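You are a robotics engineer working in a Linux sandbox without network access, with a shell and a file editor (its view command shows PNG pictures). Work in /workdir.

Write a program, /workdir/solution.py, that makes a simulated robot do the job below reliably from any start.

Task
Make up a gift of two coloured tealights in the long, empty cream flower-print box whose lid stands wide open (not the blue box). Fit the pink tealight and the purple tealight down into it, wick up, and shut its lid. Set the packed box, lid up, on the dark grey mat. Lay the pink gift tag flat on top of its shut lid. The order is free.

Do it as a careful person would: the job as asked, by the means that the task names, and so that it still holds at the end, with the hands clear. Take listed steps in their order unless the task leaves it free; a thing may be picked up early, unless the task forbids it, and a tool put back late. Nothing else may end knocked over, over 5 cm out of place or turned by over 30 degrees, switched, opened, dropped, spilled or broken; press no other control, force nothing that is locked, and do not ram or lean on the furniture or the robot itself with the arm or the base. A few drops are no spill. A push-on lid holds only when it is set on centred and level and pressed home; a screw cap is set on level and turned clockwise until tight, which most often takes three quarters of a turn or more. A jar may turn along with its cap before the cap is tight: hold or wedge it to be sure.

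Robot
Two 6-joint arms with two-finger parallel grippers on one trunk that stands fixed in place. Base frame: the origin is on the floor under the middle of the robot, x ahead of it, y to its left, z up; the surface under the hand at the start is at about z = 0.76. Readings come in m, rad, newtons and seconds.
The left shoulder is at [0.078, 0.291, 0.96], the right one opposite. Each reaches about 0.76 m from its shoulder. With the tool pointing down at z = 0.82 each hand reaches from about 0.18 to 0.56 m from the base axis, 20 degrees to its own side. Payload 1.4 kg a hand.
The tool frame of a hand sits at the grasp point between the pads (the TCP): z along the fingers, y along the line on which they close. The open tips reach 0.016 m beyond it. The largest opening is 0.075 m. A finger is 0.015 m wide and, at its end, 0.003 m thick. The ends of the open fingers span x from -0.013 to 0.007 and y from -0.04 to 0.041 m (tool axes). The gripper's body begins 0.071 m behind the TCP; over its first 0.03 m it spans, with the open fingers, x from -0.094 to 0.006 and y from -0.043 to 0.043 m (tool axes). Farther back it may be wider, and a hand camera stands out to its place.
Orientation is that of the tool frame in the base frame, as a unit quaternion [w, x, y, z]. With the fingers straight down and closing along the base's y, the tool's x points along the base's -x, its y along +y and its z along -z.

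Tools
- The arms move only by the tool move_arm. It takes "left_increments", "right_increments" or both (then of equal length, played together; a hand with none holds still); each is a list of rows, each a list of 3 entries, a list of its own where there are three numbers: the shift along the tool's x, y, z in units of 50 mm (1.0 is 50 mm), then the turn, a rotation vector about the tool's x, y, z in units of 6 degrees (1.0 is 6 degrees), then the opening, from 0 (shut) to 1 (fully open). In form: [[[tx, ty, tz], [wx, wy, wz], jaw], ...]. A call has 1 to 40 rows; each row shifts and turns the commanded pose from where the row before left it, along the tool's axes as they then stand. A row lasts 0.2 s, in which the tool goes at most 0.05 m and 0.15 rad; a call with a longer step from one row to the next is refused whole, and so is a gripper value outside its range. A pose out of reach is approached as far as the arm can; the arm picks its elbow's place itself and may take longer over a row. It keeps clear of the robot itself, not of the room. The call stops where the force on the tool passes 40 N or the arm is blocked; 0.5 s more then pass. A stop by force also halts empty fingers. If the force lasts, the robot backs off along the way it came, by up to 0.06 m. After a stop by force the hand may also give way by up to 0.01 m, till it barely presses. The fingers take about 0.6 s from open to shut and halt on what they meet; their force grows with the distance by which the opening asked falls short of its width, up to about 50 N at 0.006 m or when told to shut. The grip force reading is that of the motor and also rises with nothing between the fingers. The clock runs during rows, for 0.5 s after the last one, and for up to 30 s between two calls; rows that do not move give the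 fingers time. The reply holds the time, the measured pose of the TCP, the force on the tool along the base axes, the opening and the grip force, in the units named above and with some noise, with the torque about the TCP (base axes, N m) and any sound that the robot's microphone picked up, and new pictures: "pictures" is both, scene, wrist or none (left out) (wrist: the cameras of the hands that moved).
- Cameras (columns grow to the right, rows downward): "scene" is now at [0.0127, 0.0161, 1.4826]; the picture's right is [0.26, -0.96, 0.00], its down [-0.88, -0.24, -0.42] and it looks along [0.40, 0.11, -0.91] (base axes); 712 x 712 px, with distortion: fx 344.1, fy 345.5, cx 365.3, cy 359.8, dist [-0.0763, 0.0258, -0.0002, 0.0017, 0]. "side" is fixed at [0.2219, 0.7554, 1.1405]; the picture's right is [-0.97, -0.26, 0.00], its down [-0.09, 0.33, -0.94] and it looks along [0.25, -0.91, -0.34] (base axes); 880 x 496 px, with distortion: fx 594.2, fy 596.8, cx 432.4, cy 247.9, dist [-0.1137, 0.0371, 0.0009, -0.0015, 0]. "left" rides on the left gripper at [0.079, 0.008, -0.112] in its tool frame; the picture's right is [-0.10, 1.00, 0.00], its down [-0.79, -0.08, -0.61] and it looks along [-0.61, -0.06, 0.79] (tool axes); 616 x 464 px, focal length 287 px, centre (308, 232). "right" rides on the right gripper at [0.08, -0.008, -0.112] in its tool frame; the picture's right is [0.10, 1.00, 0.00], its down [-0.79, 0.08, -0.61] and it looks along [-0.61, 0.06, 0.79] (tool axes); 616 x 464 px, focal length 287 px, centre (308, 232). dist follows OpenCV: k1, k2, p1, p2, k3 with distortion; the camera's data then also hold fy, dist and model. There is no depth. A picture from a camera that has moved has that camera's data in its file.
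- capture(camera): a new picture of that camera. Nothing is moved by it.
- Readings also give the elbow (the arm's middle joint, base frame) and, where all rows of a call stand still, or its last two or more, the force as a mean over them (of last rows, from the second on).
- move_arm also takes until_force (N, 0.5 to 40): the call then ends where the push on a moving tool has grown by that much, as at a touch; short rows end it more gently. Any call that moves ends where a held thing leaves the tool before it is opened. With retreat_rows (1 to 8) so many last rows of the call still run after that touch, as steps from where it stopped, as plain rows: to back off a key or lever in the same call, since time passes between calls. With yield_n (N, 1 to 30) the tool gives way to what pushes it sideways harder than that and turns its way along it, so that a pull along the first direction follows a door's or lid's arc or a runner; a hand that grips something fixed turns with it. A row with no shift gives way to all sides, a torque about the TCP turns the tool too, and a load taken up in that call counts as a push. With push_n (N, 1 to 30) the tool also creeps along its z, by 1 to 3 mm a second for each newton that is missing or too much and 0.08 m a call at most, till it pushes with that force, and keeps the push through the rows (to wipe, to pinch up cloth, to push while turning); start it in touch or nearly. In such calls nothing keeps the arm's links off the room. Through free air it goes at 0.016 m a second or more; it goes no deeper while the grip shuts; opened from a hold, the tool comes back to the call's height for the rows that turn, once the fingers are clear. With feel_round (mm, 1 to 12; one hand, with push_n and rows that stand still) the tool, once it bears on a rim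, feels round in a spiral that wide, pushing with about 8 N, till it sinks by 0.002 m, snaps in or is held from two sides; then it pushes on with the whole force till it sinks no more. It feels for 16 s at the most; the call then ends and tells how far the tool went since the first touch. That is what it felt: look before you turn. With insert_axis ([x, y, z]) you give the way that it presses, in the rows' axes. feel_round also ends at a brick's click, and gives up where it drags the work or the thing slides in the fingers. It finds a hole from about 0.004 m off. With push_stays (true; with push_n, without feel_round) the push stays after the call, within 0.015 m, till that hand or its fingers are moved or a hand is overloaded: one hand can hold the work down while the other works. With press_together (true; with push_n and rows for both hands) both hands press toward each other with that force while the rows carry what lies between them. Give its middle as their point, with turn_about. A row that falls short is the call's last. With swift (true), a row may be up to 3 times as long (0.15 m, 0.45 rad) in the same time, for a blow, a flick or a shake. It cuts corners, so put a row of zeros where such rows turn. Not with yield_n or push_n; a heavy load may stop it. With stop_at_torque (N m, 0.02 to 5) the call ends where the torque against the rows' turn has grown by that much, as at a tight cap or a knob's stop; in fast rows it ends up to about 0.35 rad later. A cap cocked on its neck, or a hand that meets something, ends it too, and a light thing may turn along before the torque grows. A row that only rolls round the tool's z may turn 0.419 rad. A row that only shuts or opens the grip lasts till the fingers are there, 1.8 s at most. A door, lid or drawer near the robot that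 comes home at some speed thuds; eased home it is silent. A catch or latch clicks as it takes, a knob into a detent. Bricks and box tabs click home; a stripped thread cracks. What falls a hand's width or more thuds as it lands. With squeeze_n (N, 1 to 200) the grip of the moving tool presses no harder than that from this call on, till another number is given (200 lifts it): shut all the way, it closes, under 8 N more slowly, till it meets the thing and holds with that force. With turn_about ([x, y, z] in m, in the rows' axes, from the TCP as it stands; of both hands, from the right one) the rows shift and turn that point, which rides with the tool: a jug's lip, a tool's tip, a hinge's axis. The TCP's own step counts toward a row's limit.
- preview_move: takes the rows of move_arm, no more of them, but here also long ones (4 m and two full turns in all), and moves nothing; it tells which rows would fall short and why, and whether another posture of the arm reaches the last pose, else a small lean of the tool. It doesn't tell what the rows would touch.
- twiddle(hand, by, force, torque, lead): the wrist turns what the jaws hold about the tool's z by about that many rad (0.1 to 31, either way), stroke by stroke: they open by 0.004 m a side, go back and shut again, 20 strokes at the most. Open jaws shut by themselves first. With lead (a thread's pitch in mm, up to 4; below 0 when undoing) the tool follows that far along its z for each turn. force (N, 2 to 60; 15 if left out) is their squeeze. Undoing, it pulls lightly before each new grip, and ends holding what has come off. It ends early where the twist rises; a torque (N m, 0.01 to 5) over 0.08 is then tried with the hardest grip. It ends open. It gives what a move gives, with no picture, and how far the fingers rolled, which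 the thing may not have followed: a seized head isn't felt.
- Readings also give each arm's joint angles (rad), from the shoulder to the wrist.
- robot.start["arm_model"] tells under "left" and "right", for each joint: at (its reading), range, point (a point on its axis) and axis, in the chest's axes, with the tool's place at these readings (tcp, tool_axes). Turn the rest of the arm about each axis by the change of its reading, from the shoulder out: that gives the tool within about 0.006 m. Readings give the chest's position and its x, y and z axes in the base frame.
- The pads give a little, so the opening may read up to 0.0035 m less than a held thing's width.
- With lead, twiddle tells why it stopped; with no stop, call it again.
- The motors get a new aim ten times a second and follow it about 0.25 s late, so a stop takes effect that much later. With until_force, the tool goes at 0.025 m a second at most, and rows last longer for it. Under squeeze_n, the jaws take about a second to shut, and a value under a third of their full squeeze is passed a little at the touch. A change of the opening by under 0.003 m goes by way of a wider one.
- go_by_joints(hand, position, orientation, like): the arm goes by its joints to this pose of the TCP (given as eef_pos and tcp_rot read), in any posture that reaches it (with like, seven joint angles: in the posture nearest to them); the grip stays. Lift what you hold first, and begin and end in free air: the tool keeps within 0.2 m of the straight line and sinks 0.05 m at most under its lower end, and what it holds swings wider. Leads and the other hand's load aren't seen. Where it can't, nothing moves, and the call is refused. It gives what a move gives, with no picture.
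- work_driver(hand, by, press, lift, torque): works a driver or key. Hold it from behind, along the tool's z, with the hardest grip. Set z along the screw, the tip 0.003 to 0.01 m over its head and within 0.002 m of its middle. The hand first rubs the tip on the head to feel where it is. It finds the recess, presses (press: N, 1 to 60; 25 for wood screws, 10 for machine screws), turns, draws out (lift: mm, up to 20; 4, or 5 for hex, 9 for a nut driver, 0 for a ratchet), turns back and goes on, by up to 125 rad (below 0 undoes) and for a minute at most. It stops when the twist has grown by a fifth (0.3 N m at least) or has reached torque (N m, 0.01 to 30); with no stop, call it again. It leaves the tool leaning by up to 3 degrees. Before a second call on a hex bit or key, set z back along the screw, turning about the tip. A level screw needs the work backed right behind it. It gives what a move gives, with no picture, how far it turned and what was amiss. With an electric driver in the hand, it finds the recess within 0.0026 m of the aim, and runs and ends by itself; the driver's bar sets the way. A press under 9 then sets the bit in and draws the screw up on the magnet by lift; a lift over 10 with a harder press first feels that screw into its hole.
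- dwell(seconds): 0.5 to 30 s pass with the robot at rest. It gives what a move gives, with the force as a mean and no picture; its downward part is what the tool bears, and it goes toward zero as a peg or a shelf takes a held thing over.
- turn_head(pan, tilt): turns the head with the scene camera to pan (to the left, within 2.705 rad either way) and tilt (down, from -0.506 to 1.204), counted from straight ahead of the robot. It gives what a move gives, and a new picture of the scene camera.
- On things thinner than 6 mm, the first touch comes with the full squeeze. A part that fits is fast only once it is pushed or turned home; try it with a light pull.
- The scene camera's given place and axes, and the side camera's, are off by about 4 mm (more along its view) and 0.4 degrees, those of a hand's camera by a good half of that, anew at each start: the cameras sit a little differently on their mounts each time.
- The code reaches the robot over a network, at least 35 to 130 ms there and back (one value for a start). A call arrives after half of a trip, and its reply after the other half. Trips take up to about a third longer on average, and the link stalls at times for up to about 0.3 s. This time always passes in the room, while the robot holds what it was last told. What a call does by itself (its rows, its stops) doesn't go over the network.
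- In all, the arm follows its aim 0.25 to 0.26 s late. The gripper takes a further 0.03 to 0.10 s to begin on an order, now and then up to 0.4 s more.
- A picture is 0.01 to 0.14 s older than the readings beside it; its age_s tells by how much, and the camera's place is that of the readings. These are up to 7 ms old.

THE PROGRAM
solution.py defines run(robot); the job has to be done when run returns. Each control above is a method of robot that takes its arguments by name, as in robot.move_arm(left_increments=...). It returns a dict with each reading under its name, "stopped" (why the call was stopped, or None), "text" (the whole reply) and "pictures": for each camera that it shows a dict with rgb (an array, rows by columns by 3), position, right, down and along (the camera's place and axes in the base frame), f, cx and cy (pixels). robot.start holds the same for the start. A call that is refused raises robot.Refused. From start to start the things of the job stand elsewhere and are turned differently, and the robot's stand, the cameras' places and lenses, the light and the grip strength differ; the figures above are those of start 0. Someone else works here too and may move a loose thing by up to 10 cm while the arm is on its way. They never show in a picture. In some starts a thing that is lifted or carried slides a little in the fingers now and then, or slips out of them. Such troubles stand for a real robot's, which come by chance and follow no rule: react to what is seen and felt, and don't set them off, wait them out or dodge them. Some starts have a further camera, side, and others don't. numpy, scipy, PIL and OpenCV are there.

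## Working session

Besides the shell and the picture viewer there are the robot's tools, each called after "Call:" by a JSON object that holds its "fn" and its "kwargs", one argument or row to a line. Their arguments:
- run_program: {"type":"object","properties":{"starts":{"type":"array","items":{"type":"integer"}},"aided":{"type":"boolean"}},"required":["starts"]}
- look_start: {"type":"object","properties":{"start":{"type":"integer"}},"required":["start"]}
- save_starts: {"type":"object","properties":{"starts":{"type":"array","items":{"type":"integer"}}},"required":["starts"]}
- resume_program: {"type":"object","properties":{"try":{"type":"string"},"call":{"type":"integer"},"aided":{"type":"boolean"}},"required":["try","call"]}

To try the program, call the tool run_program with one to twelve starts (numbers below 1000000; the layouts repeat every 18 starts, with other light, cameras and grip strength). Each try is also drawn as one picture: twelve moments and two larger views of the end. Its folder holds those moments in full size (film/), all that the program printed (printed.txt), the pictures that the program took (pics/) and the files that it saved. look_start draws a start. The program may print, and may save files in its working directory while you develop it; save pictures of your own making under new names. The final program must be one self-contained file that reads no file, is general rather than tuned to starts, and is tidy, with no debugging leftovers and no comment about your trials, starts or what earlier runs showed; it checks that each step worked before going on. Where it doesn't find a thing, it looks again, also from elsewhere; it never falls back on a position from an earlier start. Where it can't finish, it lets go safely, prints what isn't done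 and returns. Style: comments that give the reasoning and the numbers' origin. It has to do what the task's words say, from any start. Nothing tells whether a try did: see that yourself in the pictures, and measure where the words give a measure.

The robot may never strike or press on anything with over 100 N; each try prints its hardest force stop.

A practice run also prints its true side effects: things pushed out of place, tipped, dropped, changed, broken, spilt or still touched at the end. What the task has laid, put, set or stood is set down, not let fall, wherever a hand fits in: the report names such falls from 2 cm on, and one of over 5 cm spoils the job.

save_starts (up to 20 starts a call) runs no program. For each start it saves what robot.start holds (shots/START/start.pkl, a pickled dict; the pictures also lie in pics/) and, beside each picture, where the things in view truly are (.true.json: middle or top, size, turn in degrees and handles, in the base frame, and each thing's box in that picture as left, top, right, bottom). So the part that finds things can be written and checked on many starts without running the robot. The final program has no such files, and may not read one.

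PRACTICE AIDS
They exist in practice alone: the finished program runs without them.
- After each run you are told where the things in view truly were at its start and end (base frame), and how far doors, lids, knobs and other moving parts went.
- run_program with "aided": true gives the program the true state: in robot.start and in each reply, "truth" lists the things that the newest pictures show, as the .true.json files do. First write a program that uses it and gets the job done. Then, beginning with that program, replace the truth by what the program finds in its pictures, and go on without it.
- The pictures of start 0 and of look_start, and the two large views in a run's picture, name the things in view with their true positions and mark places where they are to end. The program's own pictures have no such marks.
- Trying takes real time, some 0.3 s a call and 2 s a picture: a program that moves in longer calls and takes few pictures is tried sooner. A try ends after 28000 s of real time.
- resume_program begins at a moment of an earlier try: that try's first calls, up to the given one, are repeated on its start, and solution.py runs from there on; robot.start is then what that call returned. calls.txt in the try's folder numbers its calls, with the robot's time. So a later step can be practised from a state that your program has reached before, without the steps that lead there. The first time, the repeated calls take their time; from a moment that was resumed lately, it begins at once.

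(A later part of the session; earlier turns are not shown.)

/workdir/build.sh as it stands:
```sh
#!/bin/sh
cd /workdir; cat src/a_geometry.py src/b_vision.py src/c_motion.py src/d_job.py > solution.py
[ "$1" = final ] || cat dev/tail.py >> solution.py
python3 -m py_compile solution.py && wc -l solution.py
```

Call:
{"fn": "run_program", "kwargs": {
  "starts": [324,333,334,335,336,337,338,339,340,341,342,343],
  "aided": true
}}

```text
start 324: the program ran to its end; ended at 354 s after 130 calls; force stops 0; side effects: none; picture: runs/050_start324/film.png
truly, at the start (base frame, m): tealight middle [0.5, -0.063, 0.772], turned -110.0 degrees; flowered gift box top [0.485, 0.055, 0.766], turned 99.0 degrees; tealight middle [0.516, 0.274, 0.767], turned -159.0 degrees; flowered gift box lid middle [0.455, 0.05, 0.805], turned to 120.2 degrees (shut 0.0, open 135.0); flowered gift box middle [0.485, 0.055, 0.774], turned 99.0 degrees; piercing mat top [0.312, 0.18, 0.769], turned 148.0 degrees; chipboard tag middle [0.333, -0.18, 0.761], turned 6.0 degrees; piercing mat middle [0.312, 0.18, 0.764], turned 152.0 degrees; ribbon middle [0.55, 0.137, 0.771], its own corners [[0.52, 0.152, 0.776], [0.52, 0.152, 0.767], [0.531, 0.107, 0.767], [0.53, 0.107, 0.776]], 13% lying open; peach ribbon spool middle [0.552, 0.137, 0.771], turned -90.0 degrees; peach paper sheet middle [0.495, -0.4, 0.76], its own corners [[0.417, -0.298, 0.761], [0.425, -0.508, 0.76], [0.573, -0.502, 0.76], [0.565, -0.293, 0.76]], 100% lying open; chipboard tag middle [0.465, 0.4, 0.761], turned -82.0 degrees; powdered tag middle [0.455, -0.625, 0.761], turned -85.0 degrees; chipboard tag middle [0.54, 0.41, 0.761], turned -96.0 degrees; paper piercer middle [0.582, 0.034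, 0.77], turned -64.0 degrees; grid pad middle [0.57, 0.002, 0.762], turned -90.0 degrees
truly, at the end (base frame, m): tealight middle [0.339, 0.184, 0.777], turned -51.0 degrees; flowered gift box top [0.311, 0.182, 0.77], turned 1.0 degrees; tealight middle [0.273, 0.183, 0.777], turned -54.0 degrees; flowered gift box lid middle [0.311, 0.18, 0.788], turned to -0.0 degrees (shut 0.0, open 135.0); flowered gift box middle [0.311, 0.182, 0.778], turned 1.0 degrees; piercing mat top [0.312, 0.18, 0.769], turned 148.0 degrees; chipboard tag middle [0.317, 0.182, 0.79], turned -179.0 degrees; powdered tag middle [0.455, -0.625, 0.761], turned -85.0 degrees; score board middle [0.5, 0.604, 0.767], turned -90.0 degrees; chipboard tag middle [0.465, 0.4, 0.761], turned -82.0 degrees; peach paper sheet middle [0.495, -0.4, 0.76], its own corners [[0.417, -0.298, 0.761], [0.425, -0.508, 0.76], [0.573, -0.502, 0.76], [0.565, -0.293, 0.76]], 100% lying open; heat tile middle [0.5, -0.76, 0.763], turned -90.0 degrees
truly, parts that move: flowered gift box lid turns from 0 (shut) to 135 (open) degrees: 120.2 at the start, -0 to 135 on the way, -0 at the end; green gift box lid turns from 0 (shut) to 135 (open) degrees: -0 at the start, -0 to -0 on the way, -0 at the end
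Looking afresh: the right arm stopped: stopped in row 5 (right hand): the held thing left the tool; the commanded pose is now the measured one
The gift is made up.

start 333: the program ran to its end; ended at 331 s after 123 calls; force stops 0; side effects: none; picture: runs/050_start333/film.png
truly, at the start (base frame, m): tealight middle [0.551, -0.133, 0.772], turned -30.0 degrees; flowered gift box top [0.558, -0.012, 0.766], turned 90.0 degrees; tealight middle [0.496, 0.157, 0.767], turned 58.0 degrees; flowered gift box lid middle [0.528, -0.012, 0.805], turned to 120.9 degrees (shut 0.0, open 135.0); flowered gift box middle [0.558, -0.012, 0.774], turned 90.0 degrees; piercing mat top [0.383, -0.039, 0.769], turned -90.0 degrees; chipboard tag middle [0.422, -0.205, 0.761], turned 17.0 degrees; piercing mat middle [0.383, -0.039, 0.764], turned -86.0 degrees; peach paper sheet middle [0.595, -0.45, 0.76], its own corners [[0.517, -0.348, 0.761], [0.525, -0.558, 0.76], [0.673, -0.552, 0.76], [0.665, -0.343, 0.76]], 100% lying open; powdered tag middle [0.555, -0.675, 0.761], turned -85.0 degrees
truly, at the end (base frame, m): tealight middle [0.403, -0.018, 0.777], turned 65.0 degrees; flowered gift box top [0.376, -0.028, 0.77], turned -160.0 degrees; tealight middle [0.34, -0.041, 0.777], turned 18.0 degrees; flowered gift box lid middle [0.375, -0.025, 0.788], turned to -0.0 degrees (shut 0.0, open 135.0); flowered gift box middle [0.376, -0.028, 0.778], turned -160.0 degrees; piercing mat top [0.383, -0.039, 0.769], turned -90.0 degrees; chipboard tag middle [0.378, -0.026, 0.79], turned 21.0 degrees
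truly, parts that move: flowered gift box lid turns from 0 (shut) to 135 (open) degrees: 120.9 at the start, -0 to 135 on the way, -0 at the end
Looking afresh: the tag is not where it was
The gift is made up.

start 334: the program ran to its end; ended at 308 s after 117 calls; force stops 0; side effects: none; picture: runs/050_start334/film.png
truly, at the start (base frame, m): tealight middle [0.505, -0.08, 0.772], turned -81.0 degrees; flowered gift box top [0.535, 0.055, 0.766], turned 99.0 degrees; tealight middle [0.628, 0.331, 0.767], turned 129.0 degrees; flowered gift box lid middle [0.505, 0.05, 0.805], turned to 120.2 degrees (shut 0.0, open 135.0); flowered gift box middle [0.535, 0.055, 0.774], turned 99.0 degrees; piercing mat top [0.312, 0.04, 0.769], turned 88.0 degrees; chipboard tag middle [0.413, -0.183, 0.761], turned -10.0 degrees; piercing mat middle [0.312, 0.04, 0.764], turned 92.0 degrees; chipboard tag middle [0.515, 0.4, 0.761], turned -82.0 degrees; ribbon middle [0.6, 0.137, 0.771], its own corners [[0.57, 0.152, 0.776], [0.57, 0.152, 0.767], [0.581, 0.107, 0.767], [0.58, 0.107, 0.776]], 13% lying open; peach ribbon spool middle [0.602, 0.137, 0.771], turned -90.0 degrees; bone folder middle [0.579, -0.107, 0.768], turned -148.0 degrees; chipboard tag middle [0.59, 0.41, 0.761], turned -96.0 degrees; ball stylus middle [0.609, -0.132, 0.77], turned -164.0 degrees; paper piercer middle [0.632, 0.034, 0.77], turned -64.0 degrees; bead pot lid middle [0.71, 0.257, 0.784], turned -90.0 degrees
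truly, at the end (base frame, m): tealight middle [0.29, 0.061, 0.777], turned -58.0 degrees; flowered gift box top [0.313, 0.038, 0.77], turned -46.0 degrees; tealight middle [0.337, 0.013, 0.777], turned 173.0 degrees; flowered gift box lid middle [0.311, 0.037, 0.788], turned to -0.0 degrees (shut 0.0, open 135.0); flowered gift box middle [0.313, 0.038, 0.778], turned -46.0 degrees; piercing mat top [0.312, 0.04, 0.769], turned 88.0 degrees; chipboard tag middle [0.309, 0.041, 0.79], turned -45.0 degrees; powdered tag middle [0.505, -0.625, 0.761], turned -85.0 degrees; chipboard tag middle [0.515, 0.4, 0.761], turned -82.0 degrees
truly, parts that move: flowered gift box lid turns from 0 (shut) to 135 (open) degrees: 120.2 at the start, -0 to 129.7 on the way, -0 at the end; punch lever turns from 0 (shut) to 20 (open) degrees: -0 at the start, -0 to -0 on the way, -0 at the end
The gift is made up.

start 335: the program ran to its end; ended at 338 s after 120 calls; force stops 0; side effects: none; picture: runs/050_start335/film.png
truly, at the start (base frame, m): tealight middle [0.515, -0.069, 0.772], turned 41.0 degrees; flowered gift box top [0.485, 0.055, 0.766], turned 99.0 degrees; tealight middle [0.415, 0.28, 0.767], turned 1.0 degrees; flowered gift box lid middle [0.455, 0.05, 0.805], turned to 120.2 degrees (shut 0.0, open 135.0); flowered gift box middle [0.485, 0.055, 0.774], turned 99.0 degrees; piercing mat top [0.279, 0.166, 0.769], turned -136.0 degrees; chipboard tag middle [0.281, 0.011, 0.761], turned -32.0 degrees; piercing mat middle [0.279, 0.166, 0.764], turned -132.0 degrees; chipboard tag middle [0.465, 0.4, 0.761], turned -82.0 degrees; ribbon middle [0.55, 0.137, 0.771], its own corners [[0.52, 0.152, 0.776], [0.52, 0.152,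 0.767], [0.531, 0.107, 0.767], [0.53, 0.107, 0.776]], 13% lying open; peach ribbon spool middle [0.552, 0.137, 0.771], turned -90.0 degrees; peach paper sheet middle [0.495, -0.4, 0.76], its own corners [[0.417, -0.298, 0.761], [0.425, -0.508, 0.76], [0.573, -0.502, 0.76], [0.565, -0.292, 0.76]], 100% lying open; chipboard tag middle [0.54, 0.41, 0.761], turned -96.0 degrees; powdered tag middle [0.455, -0.625, 0.761], turned -85.0 degrees; bead pot lid middle [0.66, 0.258, 0.784], turned -90.0 degrees; paper piercer middle [0.582, 0.034, 0.77], turned -64.0 degrees
truly, at the end (base frame, m): tealight middle [0.309, 0.147, 0.777], turned 66.0 degrees; flowered gift box top [0.28, 0.165, 0.77], turned -32.0 degrees; tealight middle [0.254, 0.18, 0.777], turned 105.0 degrees; flowered gift box lid middle [0.279, 0.163, 0.788], turned to -0.0 degrees (shut 0.0, open 135.0); flowered gift box middle [0.28, 0.165, 0.778], turned -32.0 degrees; piercing mat top [0.279, 0.166, 0.769], turned -136.0 degrees; chipboard tag middle [0.276, 0.168, 0.79], turned -31.0 degrees; powdered tag middle [0.455, -0.625, 0.761], turned -85.0 degrees; chipboard tag middle [0.465, 0.4, 0.761], turned -82.0 degrees; score board middle [0.5, 0.604, 0.767], turned -90.0 degrees; peach paper sheet middle [0.495, -0.4, 0.76], its own corners [[0.417, -0.298, 0.761], [0.425, -0.508, 0.76], [0.573, -0.502, 0.76], [0.565, -0.292, 0.76]], 100% lying open
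truly, parts that move: flowered gift box lid turns from 0 (shut) to 135 (open) degrees: 120.2 at the start, -0 to 133.4 on the way, -0 at the end; green gift box lid turns from 0 (shut) to 135 (open) degrees: -0 at the start, -0 to -0 on the way, -0 at the end
Looking afresh: the pink is not where it was
The gift is made up.

start 336: the program ran to its end; ended at 318 s after 116 calls; force stops 0; side effects: none; picture: runs/050_start336/film.png
truly, at the start (base frame, m): tealight middle [0.511, -0.118, 0.772], turned -130.0 degrees; flowered gift box top [0.535, 0.005, 0.766], turned 99.0 degrees; tealight middle [0.616, 0.258, 0.767], turned 136.0 degrees; flowered gift box lid middle [0.505, 0.0, 0.805], turned to 120.2 degrees (shut 0.0, open 135.0); flowered gift box middle [0.535, 0.005, 0.774], turned 99.0 degrees; piercing mat top [0.342, 0.154, 0.769], turned 154.0 degrees; chipboard tag middle [0.312, -0.112, 0.761], turned -147.0 degrees; piercing mat middle [0.342, 0.154, 0.764], turned 158.0 degrees; ribbon middle [0.6, 0.087, 0.771], its own corners [[0.57, 0.102, 0.776], [0.57, 0.102, 0.767], [0.581, 0.057, 0.767], [0.58, 0.057, 0.776]], 13% lying open; chipboard tag middle [0.515, 0.35, 0.761], turned -82.0 degrees; peach ribbon spool middle [0.602, 0.087, 0.771], turned -90.0 degrees; peach paper sheet middle [0.545, -0.45, 0.76], its own corners [[0.467, -0.348, 0.761], [0.475, -0.558, 0.76], [0.623, -0.552, 0.76], [0.615, -0.343, 0.76]], 100% lying open; powdered tag middle [0.505, -0.675, 0.761], turned -85.0 degrees; chipboard tag middle [0.59, 0.36, 0.761], turned -96.0 degrees; grid pad middle [0.62, -0.048, 0.762], turned -90.0 degrees; paper piercer middle [0.632, -0.016, 0.77], turned -64.0 degrees
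truly, at the end (base frame, m): tealight middle [0.367, 0.139, 0.777], turned -117.0 degrees; flowered gift box top [0.34, 0.155, 0.77], turned -31.0 degrees; tealight middle [0.312, 0.173, 0.777], turned -156.0 degrees; flowered gift box lid middle [0.338, 0.153, 0.788], turned to -0.0 degrees (shut 0.0, open 135.0); flowered gift box middle [0.34, 0.155, 0.778], turned -31.0 degrees; piercing mat top [0.342, 0.154, 0.769], turned 154.0 degrees; chipboard tag middle [0.344, 0.153, 0.79], turned 150.0 degrees; powdered tag middle [0.505, -0.675, 0.761], turned -85.0 degrees; score board middle [0.55, 0.554, 0.767], turned -90.0 degrees
truly, parts that move: flowered gift box lid turns from 0 (shut) to 135 (open) degrees: 120.2 at the start, -0 to 125.7 on the way, -0 at the end; punch lever turns from 0 (shut) to 20 (open) degrees: -0 at the start, -0 to -0 on the way, -0 at the end
The gift is made up.

start 337: the program ran to its end; ended at 354 s after 137 calls; force stops 0; side effects: none; picture: runs/050_start337/film.png
truly, at the start (base frame, m): tealight middle [0.559, -0.169, 0.772], turned -171.0 degrees; flowered gift box top [0.585, -0.045, 0.766], turned 99.0 degrees; tealight middle [0.488, 0.176, 0.767], turned -36.0 degrees; flowered gift box lid middle [0.555, -0.05, 0.805], turned to 120.2 degrees (shut 0.0, open 135.0); flowered gift box middle [0.585, -0.045, 0.774], turned 99.0 degrees; piercing mat top [0.318, 0.025, 0.769], turned -168.0 degrees; chipboard tag middle [0.286, -0.159, 0.761], turned 110.0 degrees; piercing mat middle [0.318, 0.025, 0.764], turned -164.0 degrees; ribbon middle [0.65, 0.037, 0.771], its own corners [[0.62, 0.052, 0.776], [0.62, 0.052, 0.767], [0.631, 0.007, 0.767], [0.63, 0.007, 0.776]],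 13% lying open; peach ribbon spool middle [0.652, 0.037, 0.771], turned -90.0 degrees; chipboard tag middle [0.565, 0.3, 0.761], turned -82.0 degrees; peach paper sheet middle [0.595, -0.5, 0.76], its own corners [[0.517, -0.398, 0.761], [0.525, -0.608, 0.76], [0.672, -0.602, 0.76], [0.665, -0.393, 0.76]], 100% lying open; grid pad middle [0.67, -0.098, 0.762], turned -90.0 degrees; paper piercer middle [0.682, -0.066, 0.77], turned -64.0 degrees; chipboard tag middle [0.64, 0.31, 0.761], turned -96.0 degrees
truly, at the end (base frame, m): tealight middle [0.298, 0.048, 0.777], turned -143.0 degrees; flowered gift box top [0.32, 0.025, 0.77], turned -46.0 degrees; tealight middle [0.345, -0.001, 0.777], turned 33.0 degrees; flowered gift box lid middle [0.319, 0.023, 0.788], turned to -0.0 degrees (shut 0.0, open 135.0); flowered gift box middle [0.32, 0.025, 0.778], turned -46.0 degrees; piercing mat top [0.318, 0.025, 0.769], turned -168.0 degrees; chipboard tag middle [0.322, 0.025, 0.79], turned 134.0 degrees
truly, parts that move: flowered gift box lid turns from 0 (shut) to 135 (open) degrees: 120.2 at the start, -0 to 130.2 on the way, -0 at the end; green gift box lid turns from 0 (shut) to 135 (open) degrees: -0 at the start, -0 to -0 on the way, -0 at the end
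Looking afresh: the pink is not where it was
Looking afresh: the right arm stopped: stopped in row 5 (right hand): the held thing left the tool; the commanded pose is now the measured one
The gift is made up.

start 338: the program ran to its end; ended at 317 s after 113 calls; force stops 0; side effects: none; picture: runs/050_start338/film.png
truly, at the start (base frame, m): tealight middle [0.529, -0.073, 0.772], turned 167.0 degrees; flowered gift box top [0.535, 0.055, 0.766], turned 99.0 degrees; tealight middle [0.453, 0.317, 0.767], turned 124.0 degrees; flowered gift box lid middle [0.505, 0.05, 0.805], turned to 120.2 degrees (shut 0.0, open 135.0); flowered gift box middle [0.535, 0.055, 0.774], turned 99.0 degrees; piercing mat top [0.342, 0.151, 0.769], turned 117.0 degrees; chipboard tag middle [0.411, -0.086, 0.761], turned 82.0 degrees; piercing mat middle [0.342, 0.151, 0.764], turned 121.0 degrees; peach paper sheet middle [0.545, -0.4, 0.76], its own corners [[0.467, -0.298, 0.761], [0.475, -0.508, 0.76], [0.623, -0.502, 0.76], [0.615, -0.293, 0.76]], 100% lying open; powdered tag middle [0.505, -0.625, 0.761], turned -85.0 degrees; ribbon middle [0.6, 0.137, 0.771], its own corners [[0.57, 0.152, 0.776], [0.57, 0.152, 0.767], [0.581, 0.107, 0.767], [0.58, 0.107, 0.776]], 13% lying open; peach ribbon spool middle [0.602, 0.137, 0.771], turned -90.0 degrees; chipboard tag middle [0.515, 0.4, 0.761], turned -82.0 degrees; grid pad middle [0.62, 0.002, 0.762], turned -90.0 degrees; rubber stamp middle [0.68, -0.44, 0.773], turned -80.0 degrees; paper piercer middle [0.632, 0.034, 0.77], turned -64.0 degrees
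truly, at the end (base frame, m): tealight middle [0.372, 0.144, 0.777], turned -132.0 degrees; flowered gift box top [0.342, 0.152, 0.77], turned -14.0 degrees; tealight middle [0.307, 0.161, 0.777], turned -160.0 degrees; flowered gift box lid middle [0.342, 0.149, 0.788], turned to -0.0 degrees (shut 0.0, open 135.0); flowered gift box middle [0.342, 0.152, 0.778], turned -14.0 degrees; piercing mat top [0.342, 0.151, 0.769], turned 117.0 degrees; chipboard tag middle [0.338, 0.153, 0.79], turned 165.0 degrees; powdered tag middle [0.505, -0.625, 0.761], turned -85.0 degrees; chipboard tag middle [0.515, 0.4, 0.761], turned -82.0 degrees; score board middle [0.55, 0.604, 0.767], turned -90.0 degrees
truly, parts that move: flowered gift box lid turns from 0 (shut) to 135 (open) degrees: 120.2 at the start, -0 to 134.7 on the way, -0 at the end
The gift is made up.

start 339: the program ran to its end; ended at 325 s after 116 calls; force stops 0; side effects: none; picture: runs/050_start339/film.png
truly, at the start (base frame, m): tealight middle [0.537, -0.075, 0.772], turned 9.0 degrees; flowered gift box top [0.509, 0.052, 0.766], turned 77.0 degrees; tealight middle [0.644, 0.338, 0.767], turned 102.0 degrees; flowered gift box lid middle [0.479, 0.058, 0.805], turned to 120.9 degrees (shut 0.0, open 135.0); flowered gift box middle [0.509, 0.052, 0.774], turned 77.0 degrees; piercing mat top [0.297, 0.127, 0.769], turned -79.0 degrees; chipboard tag middle [0.243, -0.029, 0.761], turned -109.0 degrees; piercing mat middle [0.297, 0.127, 0.764], turned -75.0 degrees; ribbon middle [0.6, 0.137, 0.771], its own corners [[0.57, 0.152, 0.776], [0.57, 0.152, 0.767], [0.581, 0.107, 0.767], [0.58, 0.107, 0.776]], 13% lying open; peach ribbon spool middle [0.602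, 0.137, 0.771], turned -90.0 degrees; peach paper sheet middle [0.545, -0.4, 0.76], its own corners [[0.467, -0.298, 0.761], [0.475, -0.508, 0.76], [0.623, -0.502, 0.76], [0.615, -0.293, 0.76]], 100% lying open; chipboard tag middle [0.515, 0.4, 0.761], turned -82.0 degrees; powdered tag middle [0.505, -0.625, 0.761], turned -85.0 degrees; chipboard tag middle [0.59, 0.41, 0.761], turned -96.0 degrees; paper piercer middle [0.632, 0.034, 0.77], turned -64.0 degrees; grid pad middle [0.62, 0.002, 0.762], turned -90.0 degrees
truly, at the end (base frame, m): tealight middle [0.265, 0.133, 0.777], turned 56.0 degrees; flowered gift box top [0.296, 0.125, 0.77], turned -15.0 degrees; tealight middle [0.326, 0.118, 0.777], turned -2.0 degrees; flowered gift box lid middle [0.295, 0.123, 0.788], turned to -0.0 degrees (shut 0.0, open 135.0); flowered gift box middle [0.296, 0.125, 0.778], turned -15.0 degrees; piercing mat top [0.297, 0.127, 0.769], turned -79.0 degrees; chipboard tag middle [0.297, 0.123, 0.79], turned 165.0 degrees; powdered tag middle [0.505, -0.625, 0.761], turned -85.0 degrees; chipboard tag middle [0.515, 0.4, 0.761], turned -82.0 degrees; score board middle [0.55, 0.604, 0.767], turned -90.0 degrees
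truly, parts that move: flowered gift box lid turns from 0 (shut) to 135 (open) degrees: 120.9 at the start, -0 to 133.6 on the way, -0 at the end; green gift box lid turns from 0 (shut) to 135 (open) degrees: -0 at the start, -0 to -0 on the way, -0 at the end; punch lever turns from 0 (shut) to 20 (open) degrees: -0 at the start, -0 to -0 on the way, -0 at the end
The gift is made up.

start 340: the program ran to its end; ended at 369 s after 134 calls; force stops 0; side effects: none; picture: runs/050_start340/film.png
truly, at the start (base frame, m): tealight middle [0.483, -0.127, 0.772], turned -174.0 degrees; flowered gift box top [0.46, 0.0, 0.766], turned 98.0 degrees; tealight middle [0.41, 0.292, 0.767], turned -87.0 degrees; flowered gift box lid middle [0.43, -0.004, 0.805], turned to 120.9 degrees (shut 0.0, open 135.0); flowered gift box middle [0.46, 0.0, 0.774], turned 98.0 degrees; piercing mat top [0.245, 0.147, 0.769], turned 178.0 degrees; chipboard tag middle [0.238, -0.247, 0.761], turned -113.0 degrees; piercing mat middle [0.245, 0.147, 0.764], turned -178.0 degrees; peach paper sheet middle [0.495, -0.45, 0.76], its own corners [[0.417, -0.348, 0.761], [0.425, -0.558, 0.76], [0.573, -0.552, 0.76], [0.565, -0.343, 0.76]], 100% lying open; ribbon middle [0.55, 0.087, 0.771], its own corners [[0.52, 0.102, 0.776], [0.52, 0.102, 0.767], [0.531, 0.057, 0.767], [0.53, 0.057, 0.776]], 13% lying open; peach ribbon spool middle [0.552, 0.087, 0.771], turned -90.0 degrees; powdered tag middle [0.455, -0.675, 0.761], turned -85.0 degrees; chipboard tag middle [0.465, 0.35, 0.761], turned -82.0 degrees; grid pad middle [0.57, -0.048, 0.762], turned -90.0 degrees; paper piercer middle [0.582, -0.016, 0.77], turned -64.0 degrees; bone folder middle [0.529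, -0.157, 0.768], turned -148.0 degrees
truly, at the end (base frame, m): tealight middle [0.227, 0.169, 0.777], turned -143.0 degrees; flowered gift box top [0.259, 0.151, 0.77], turned -29.0 degrees; tealight middle [0.285, 0.137, 0.777], turned 18.0 degrees; flowered gift box lid middle [0.258, 0.149, 0.788], turned to -0.0 degrees (shut 0.0, open 135.0); flowered gift box middle [0.259, 0.151, 0.778], turned -29.0 degrees; piercing mat top [0.245, 0.147, 0.769], turned 178.0 degrees; chipboard tag middle [0.256, 0.154, 0.79], turned 151.0 degrees; powdered tag middle [0.455, -0.675, 0.761], turned -85.0 degrees; score board middle [0.5, 0.554, 0.767], turned -90.0 degrees; peach paper sheet middle [0.495, -0.45, 0.76], its own corners [[0.417, -0.348, 0.761], [0.425, -0.558, 0.76], [0.573, -0.552, 0.76], [0.565, -0.343, 0.76]], 100% lying open; chipboard tag middle [0.465, 0.35, 0.761], turned -82.0 degrees
truly, parts that move: flowered gift box lid turns from 0 (shut) to 135 (open) degrees: 120.9 at the start, -0 to 135 on the way, -0 at the end; green gift box lid turns from 0 (shut) to 135 (open) degrees: -0 at the start, -0 to -0 on the way, -0 at the end
Looking afresh: the right arm stopped: stopped in row 27 (right hand): the held thing left the tool; the commanded pose is now the measured one
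The gift is made up.

start 341: the program ran to its end; ended at 337 s after 125 calls; force stops 0; side effects: none; picture: runs/050_start341/film.png
truly, at the start (base frame, m): tealight middle [0.497, -0.159, 0.772], turned -180.0 degrees; flowered gift box top [0.535, -0.045, 0.766], turned 99.0 degrees; tealight middle [0.582, 0.187, 0.767], turned -4.0 degrees; flowered gift box lid middle [0.505, -0.05, 0.805], turned to 120.2 degrees (shut 0.0, open 135.0); flowered gift box middle [0.535, -0.045, 0.774], turned 99.0 degrees; piercing mat top [0.327, -0.085, 0.769], turned -18.0 degrees; chipboard tag middle [0.356, -0.209, 0.761], turned 38.0 degrees; piercing mat middle [0.327, -0.085, 0.764], turned -14.0 degrees; peach paper sheet middle [0.545, -0.5, 0.76], its own corners [[0.467, -0.398, 0.761], [0.475, -0.608, 0.76], [0.622, -0.602, 0.76], [0.615, -0.393, 0.76]], 100% lying open; chipboard tag middle [0.515, 0.3, 0.761], turned -82.0 degrees; powdered tag middle [0.505, -0.725, 0.761], turned -85.0 degrees; ribbon middle [0.6, 0.037, 0.771], its own corners [[0.57, 0.052, 0.776], [0.57, 0.052, 0.767], [0.581, 0.007, 0.767], [0.58, 0.007, 0.776]], 13% lying open; peach ribbon spool middle [0.602, 0.037, 0.771], turned -90.0 degrees; chipboard tag middle [0.59, 0.31, 0.761], turned -96.0 degrees; paper piercer middle [0.632, -0.066, 0.77], turned -64.0 degrees; grid pad middle [0.62, -0.098, 0.762], turned -90.0 degrees
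truly, at the end (base frame, m): tealight middle [0.347, -0.062, 0.777], turned 102.0 degrees; flowered gift box top [0.324, -0.082, 0.77], turned -136.0 degrees; tealight middle [0.296, -0.111, 0.777], turned -22.0 degrees; flowered gift box lid middle [0.323, -0.081, 0.788], turned to -0.0 degrees (shut 0.0, open 135.0); flowered gift box middle [0.324, -0.082, 0.778], turned -136.0 degrees; piercing mat top [0.327, -0.085, 0.769], turned -18.0 degrees; chipboard tag middle [0.325, -0.082, 0.79], turned 44.0 degrees; score board middle [0.55, 0.504, 0.767], turned -90.0 degrees; powdered tag middle [0.505, -0.725, 0.761], turned -85.0 degrees
truly, parts that move: flowered gift box lid turns from 0 (shut) to 135 (open) degrees: 120.2 at the start, -0 to 135 on the way, -0 at the end; punch lever turns from 0 (shut) to 20 (open) degrees: -0 at the start, -0 to -0 on the way, -0 at the end
Looking afresh: the purple is not where it was
The gift is made up.

start 342: the program ran to its end; ended at 316 s after 120 calls; force stops 0; side effects: none; picture: runs/050_start342/film.png
truly, at the start (base frame, m): tealight middle [0.5, -0.063, 0.772], turned -110.0 degrees; flowered gift box top [0.485, 0.055, 0.766], turned 99.0 degrees; tealight middle [0.516, 0.274, 0.767], turned -159.0 degrees; flowered gift box lid middle [0.455, 0.05, 0.805], turned to 120.2 degrees (shut 0.0, open 135.0); flowered gift box middle [0.485, 0.055, 0.774], turned 99.0 degrees; piercing mat top [0.312, 0.18, 0.769], turned 148.0 degrees; chipboard tag middle [0.333, -0.18, 0.761], turned 6.0 degrees; piercing mat middle [0.312, 0.18, 0.764], turned 152.0 degrees; peach paper sheet middle [0.495, -0.4, 0.76], its own corners [[0.417, -0.298, 0.761], [0.425, -0.508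, 0.76], [0.573, -0.502, 0.76], [0.565, -0.292, 0.76]], 100% lying open; powdered tag middle [0.455, -0.625, 0.761], turned -85.0 degrees; ribbon middle [0.55, 0.137, 0.771], its own corners [[0.52, 0.152, 0.776], [0.52, 0.152, 0.767], [0.531, 0.107, 0.767], [0.53, 0.107, 0.776]], 13% lying open; peach ribbon spool middle [0.552, 0.137, 0.771], turned -90.0 degrees; chipboard tag middle [0.465, 0.4, 0.761], turned -82.0 degrees; rubber stamp middle [0.63, -0.44, 0.773], turned -80.0 degrees; glue stick middle [0.64, -0.53, 0.808], turned -90.0 degrees; ink pad lid middle [0.64, -0.34, 0.773], turned -90.0 degrees
truly, at the end (base frame, m): tealight middle [0.341, 0.179, 0.777], turned -49.0 degrees; flowered gift box top [0.313, 0.178, 0.77], turned 0.0 degrees; tealight middle [0.276, 0.179, 0.777], turned -55.0 degrees; flowered gift box lid middle [0.313, 0.176, 0.788], turned to -0.0 degrees (shut 0.0, open 135.0); flowered gift box middle [0.313, 0.178, 0.778], turned 0.0 degrees; piercing mat top [0.312, 0.18, 0.769], turned 148.0 degrees; chipboard tag middle [0.313, 0.18, 0.79], turned -180.0 degrees; powdered tag middle [0.455, -0.625, 0.761], turned -85.0 degrees; chipboard tag middle [0.465, 0.4, 0.761], turned -82.0 degrees; score board middle [0.5, 0.604, 0.767], turned -90.0 degrees; peach paper sheet middle [0.495, -0.4, 0.76], its own corners [[0.417, -0.298, 0.761], [0.425, -0.508, 0.76], [0.573, -0.502, 0.76], [0.565, -0.292, 0.76]], 100% lying open
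truly, parts that move: flowered gift box lid turns from 0 (shut) to 135 (open) degrees: 120.2 at the start, -0 to 132.5 on the way, -0 at the end; green gift box lid turns from 0 (shut) to 135 (open) degrees: -0 at the start, -0 to -0 on the way, -0 at the end
The gift is made up.

start 343: the program ran to its end; ended at 383 s after 153 calls; force stops 0; side effects: none; picture: runs/050_start343/film.png
truly, at the start (base frame, m): tealight middle [0.505, -0.08, 0.772], turned -81.0 degrees; flowered gift box top [0.508, 0.047, 0.766], turned 79.0 degrees; tealight middle [0.565, 0.287, 0.767], turned 112.0 degrees; flowered gift box lid middle [0.478, 0.053, 0.805], turned to 120.9 degrees (shut 0.0, open 135.0); flowered gift box middle [0.508, 0.047, 0.774], turned 79.0 degrees; piercing mat top [0.303, 0.227, 0.769], turned 165.0 degrees; chipboard tag middle [0.313, -0.185, 0.761], turned -28.0 degrees; piercing mat middle [0.303, 0.227, 0.764], turned 169.0 degrees; peach paper sheet middle [0.545, -0.4, 0.76], its own corners [[0.467, -0.298, 0.761], [0.475, -0.508, 0.76], [0.623, -0.502, 0.76], [0.615, -0.293, 0.76]], 100% lying open; powdered tag middle [0.505, -0.625, 0.761], turned -85.0 degrees; ribbon middle [0.6, 0.137, 0.771], its own corners [[0.57, 0.152, 0.776], [0.57, 0.152, 0.767], [0.581, 0.107, 0.767], [0.58, 0.107, 0.776]], 13% lying open; peach ribbon spool middle [0.602, 0.137, 0.771], turned -90.0 degrees; chipboard tag middle [0.515, 0.4, 0.761], turned -82.0 degrees; rubber stamp middle [0.68, -0.44, 0.773], turned -80.0 degrees; glue stick middle [0.69, -0.53, 0.808], turned -90.0 degrees; grid pad middle [0.62, 0.002, 0.762], turned -90.0 degrees
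truly, at the end (base frame, m): tealight middle [0.331, 0.221, 0.777], turned 4.0 degrees; flowered gift box top [0.301, 0.229, 0.77], turned -16.0 degrees; tealight middle [0.267, 0.241, 0.777], turned -173.0 degrees; flowered gift box lid middle [0.301, 0.227, 0.788], turned to -0.0 degrees (shut 0.0, open 135.0); flowered gift box middle [0.301, 0.229, 0.778], turned -16.0 degrees; piercing mat top [0.303, 0.227, 0.769], turned 165.0 degrees; chipboard tag middle [0.303, 0.23, 0.79], turned -16.0 degrees; powdered tag middle [0.505, -0.625, 0.761], turned -85.0 degrees; piercing mat middle [0.303, 0.227, 0.764], turned 169.0 degrees
truly, parts that move: flowered gift box lid turns from 0 (shut) to 135 (open) degrees: 120.9 at the start, -0 to 124.6 on the way, -0 at the end
Looking afresh: the right arm stopped: stopped in row 11 (right hand): the held thing left the tool; the commanded pose is now the measured one
The gift is made up.
```

```bash
cd /workdir && ./build.sh final && grep -n -i "truth\|open(\|pickle\|start [0-9]\|trial\|run [0-9]\|debug\|TODO" solution.py; awk 'length>115' solution.py | wc -l; python3 -m pyflakes solution.py 2>&1 | head; grep -c "" solution.py; cp solution.py dev/final_v1.py
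```

```text
1729 solution.py
1307:            if not is_good(fit) and name == "box" and self.lid_open():
1332:        if not is_good(fits[-1]) and name == "box" and self.lid_open():
1544:    def lid_open(self):
1565:        if not goals and self.lid_open():
1687:        steps = [("bringing the open box within reach", self.set_box, at_hand or not self.lid_open())]
1690:        steps += [("shutting the lid", self.shut_lid, not self.lid_open()),
0
python3.13: No module named pyflakes
1729
```

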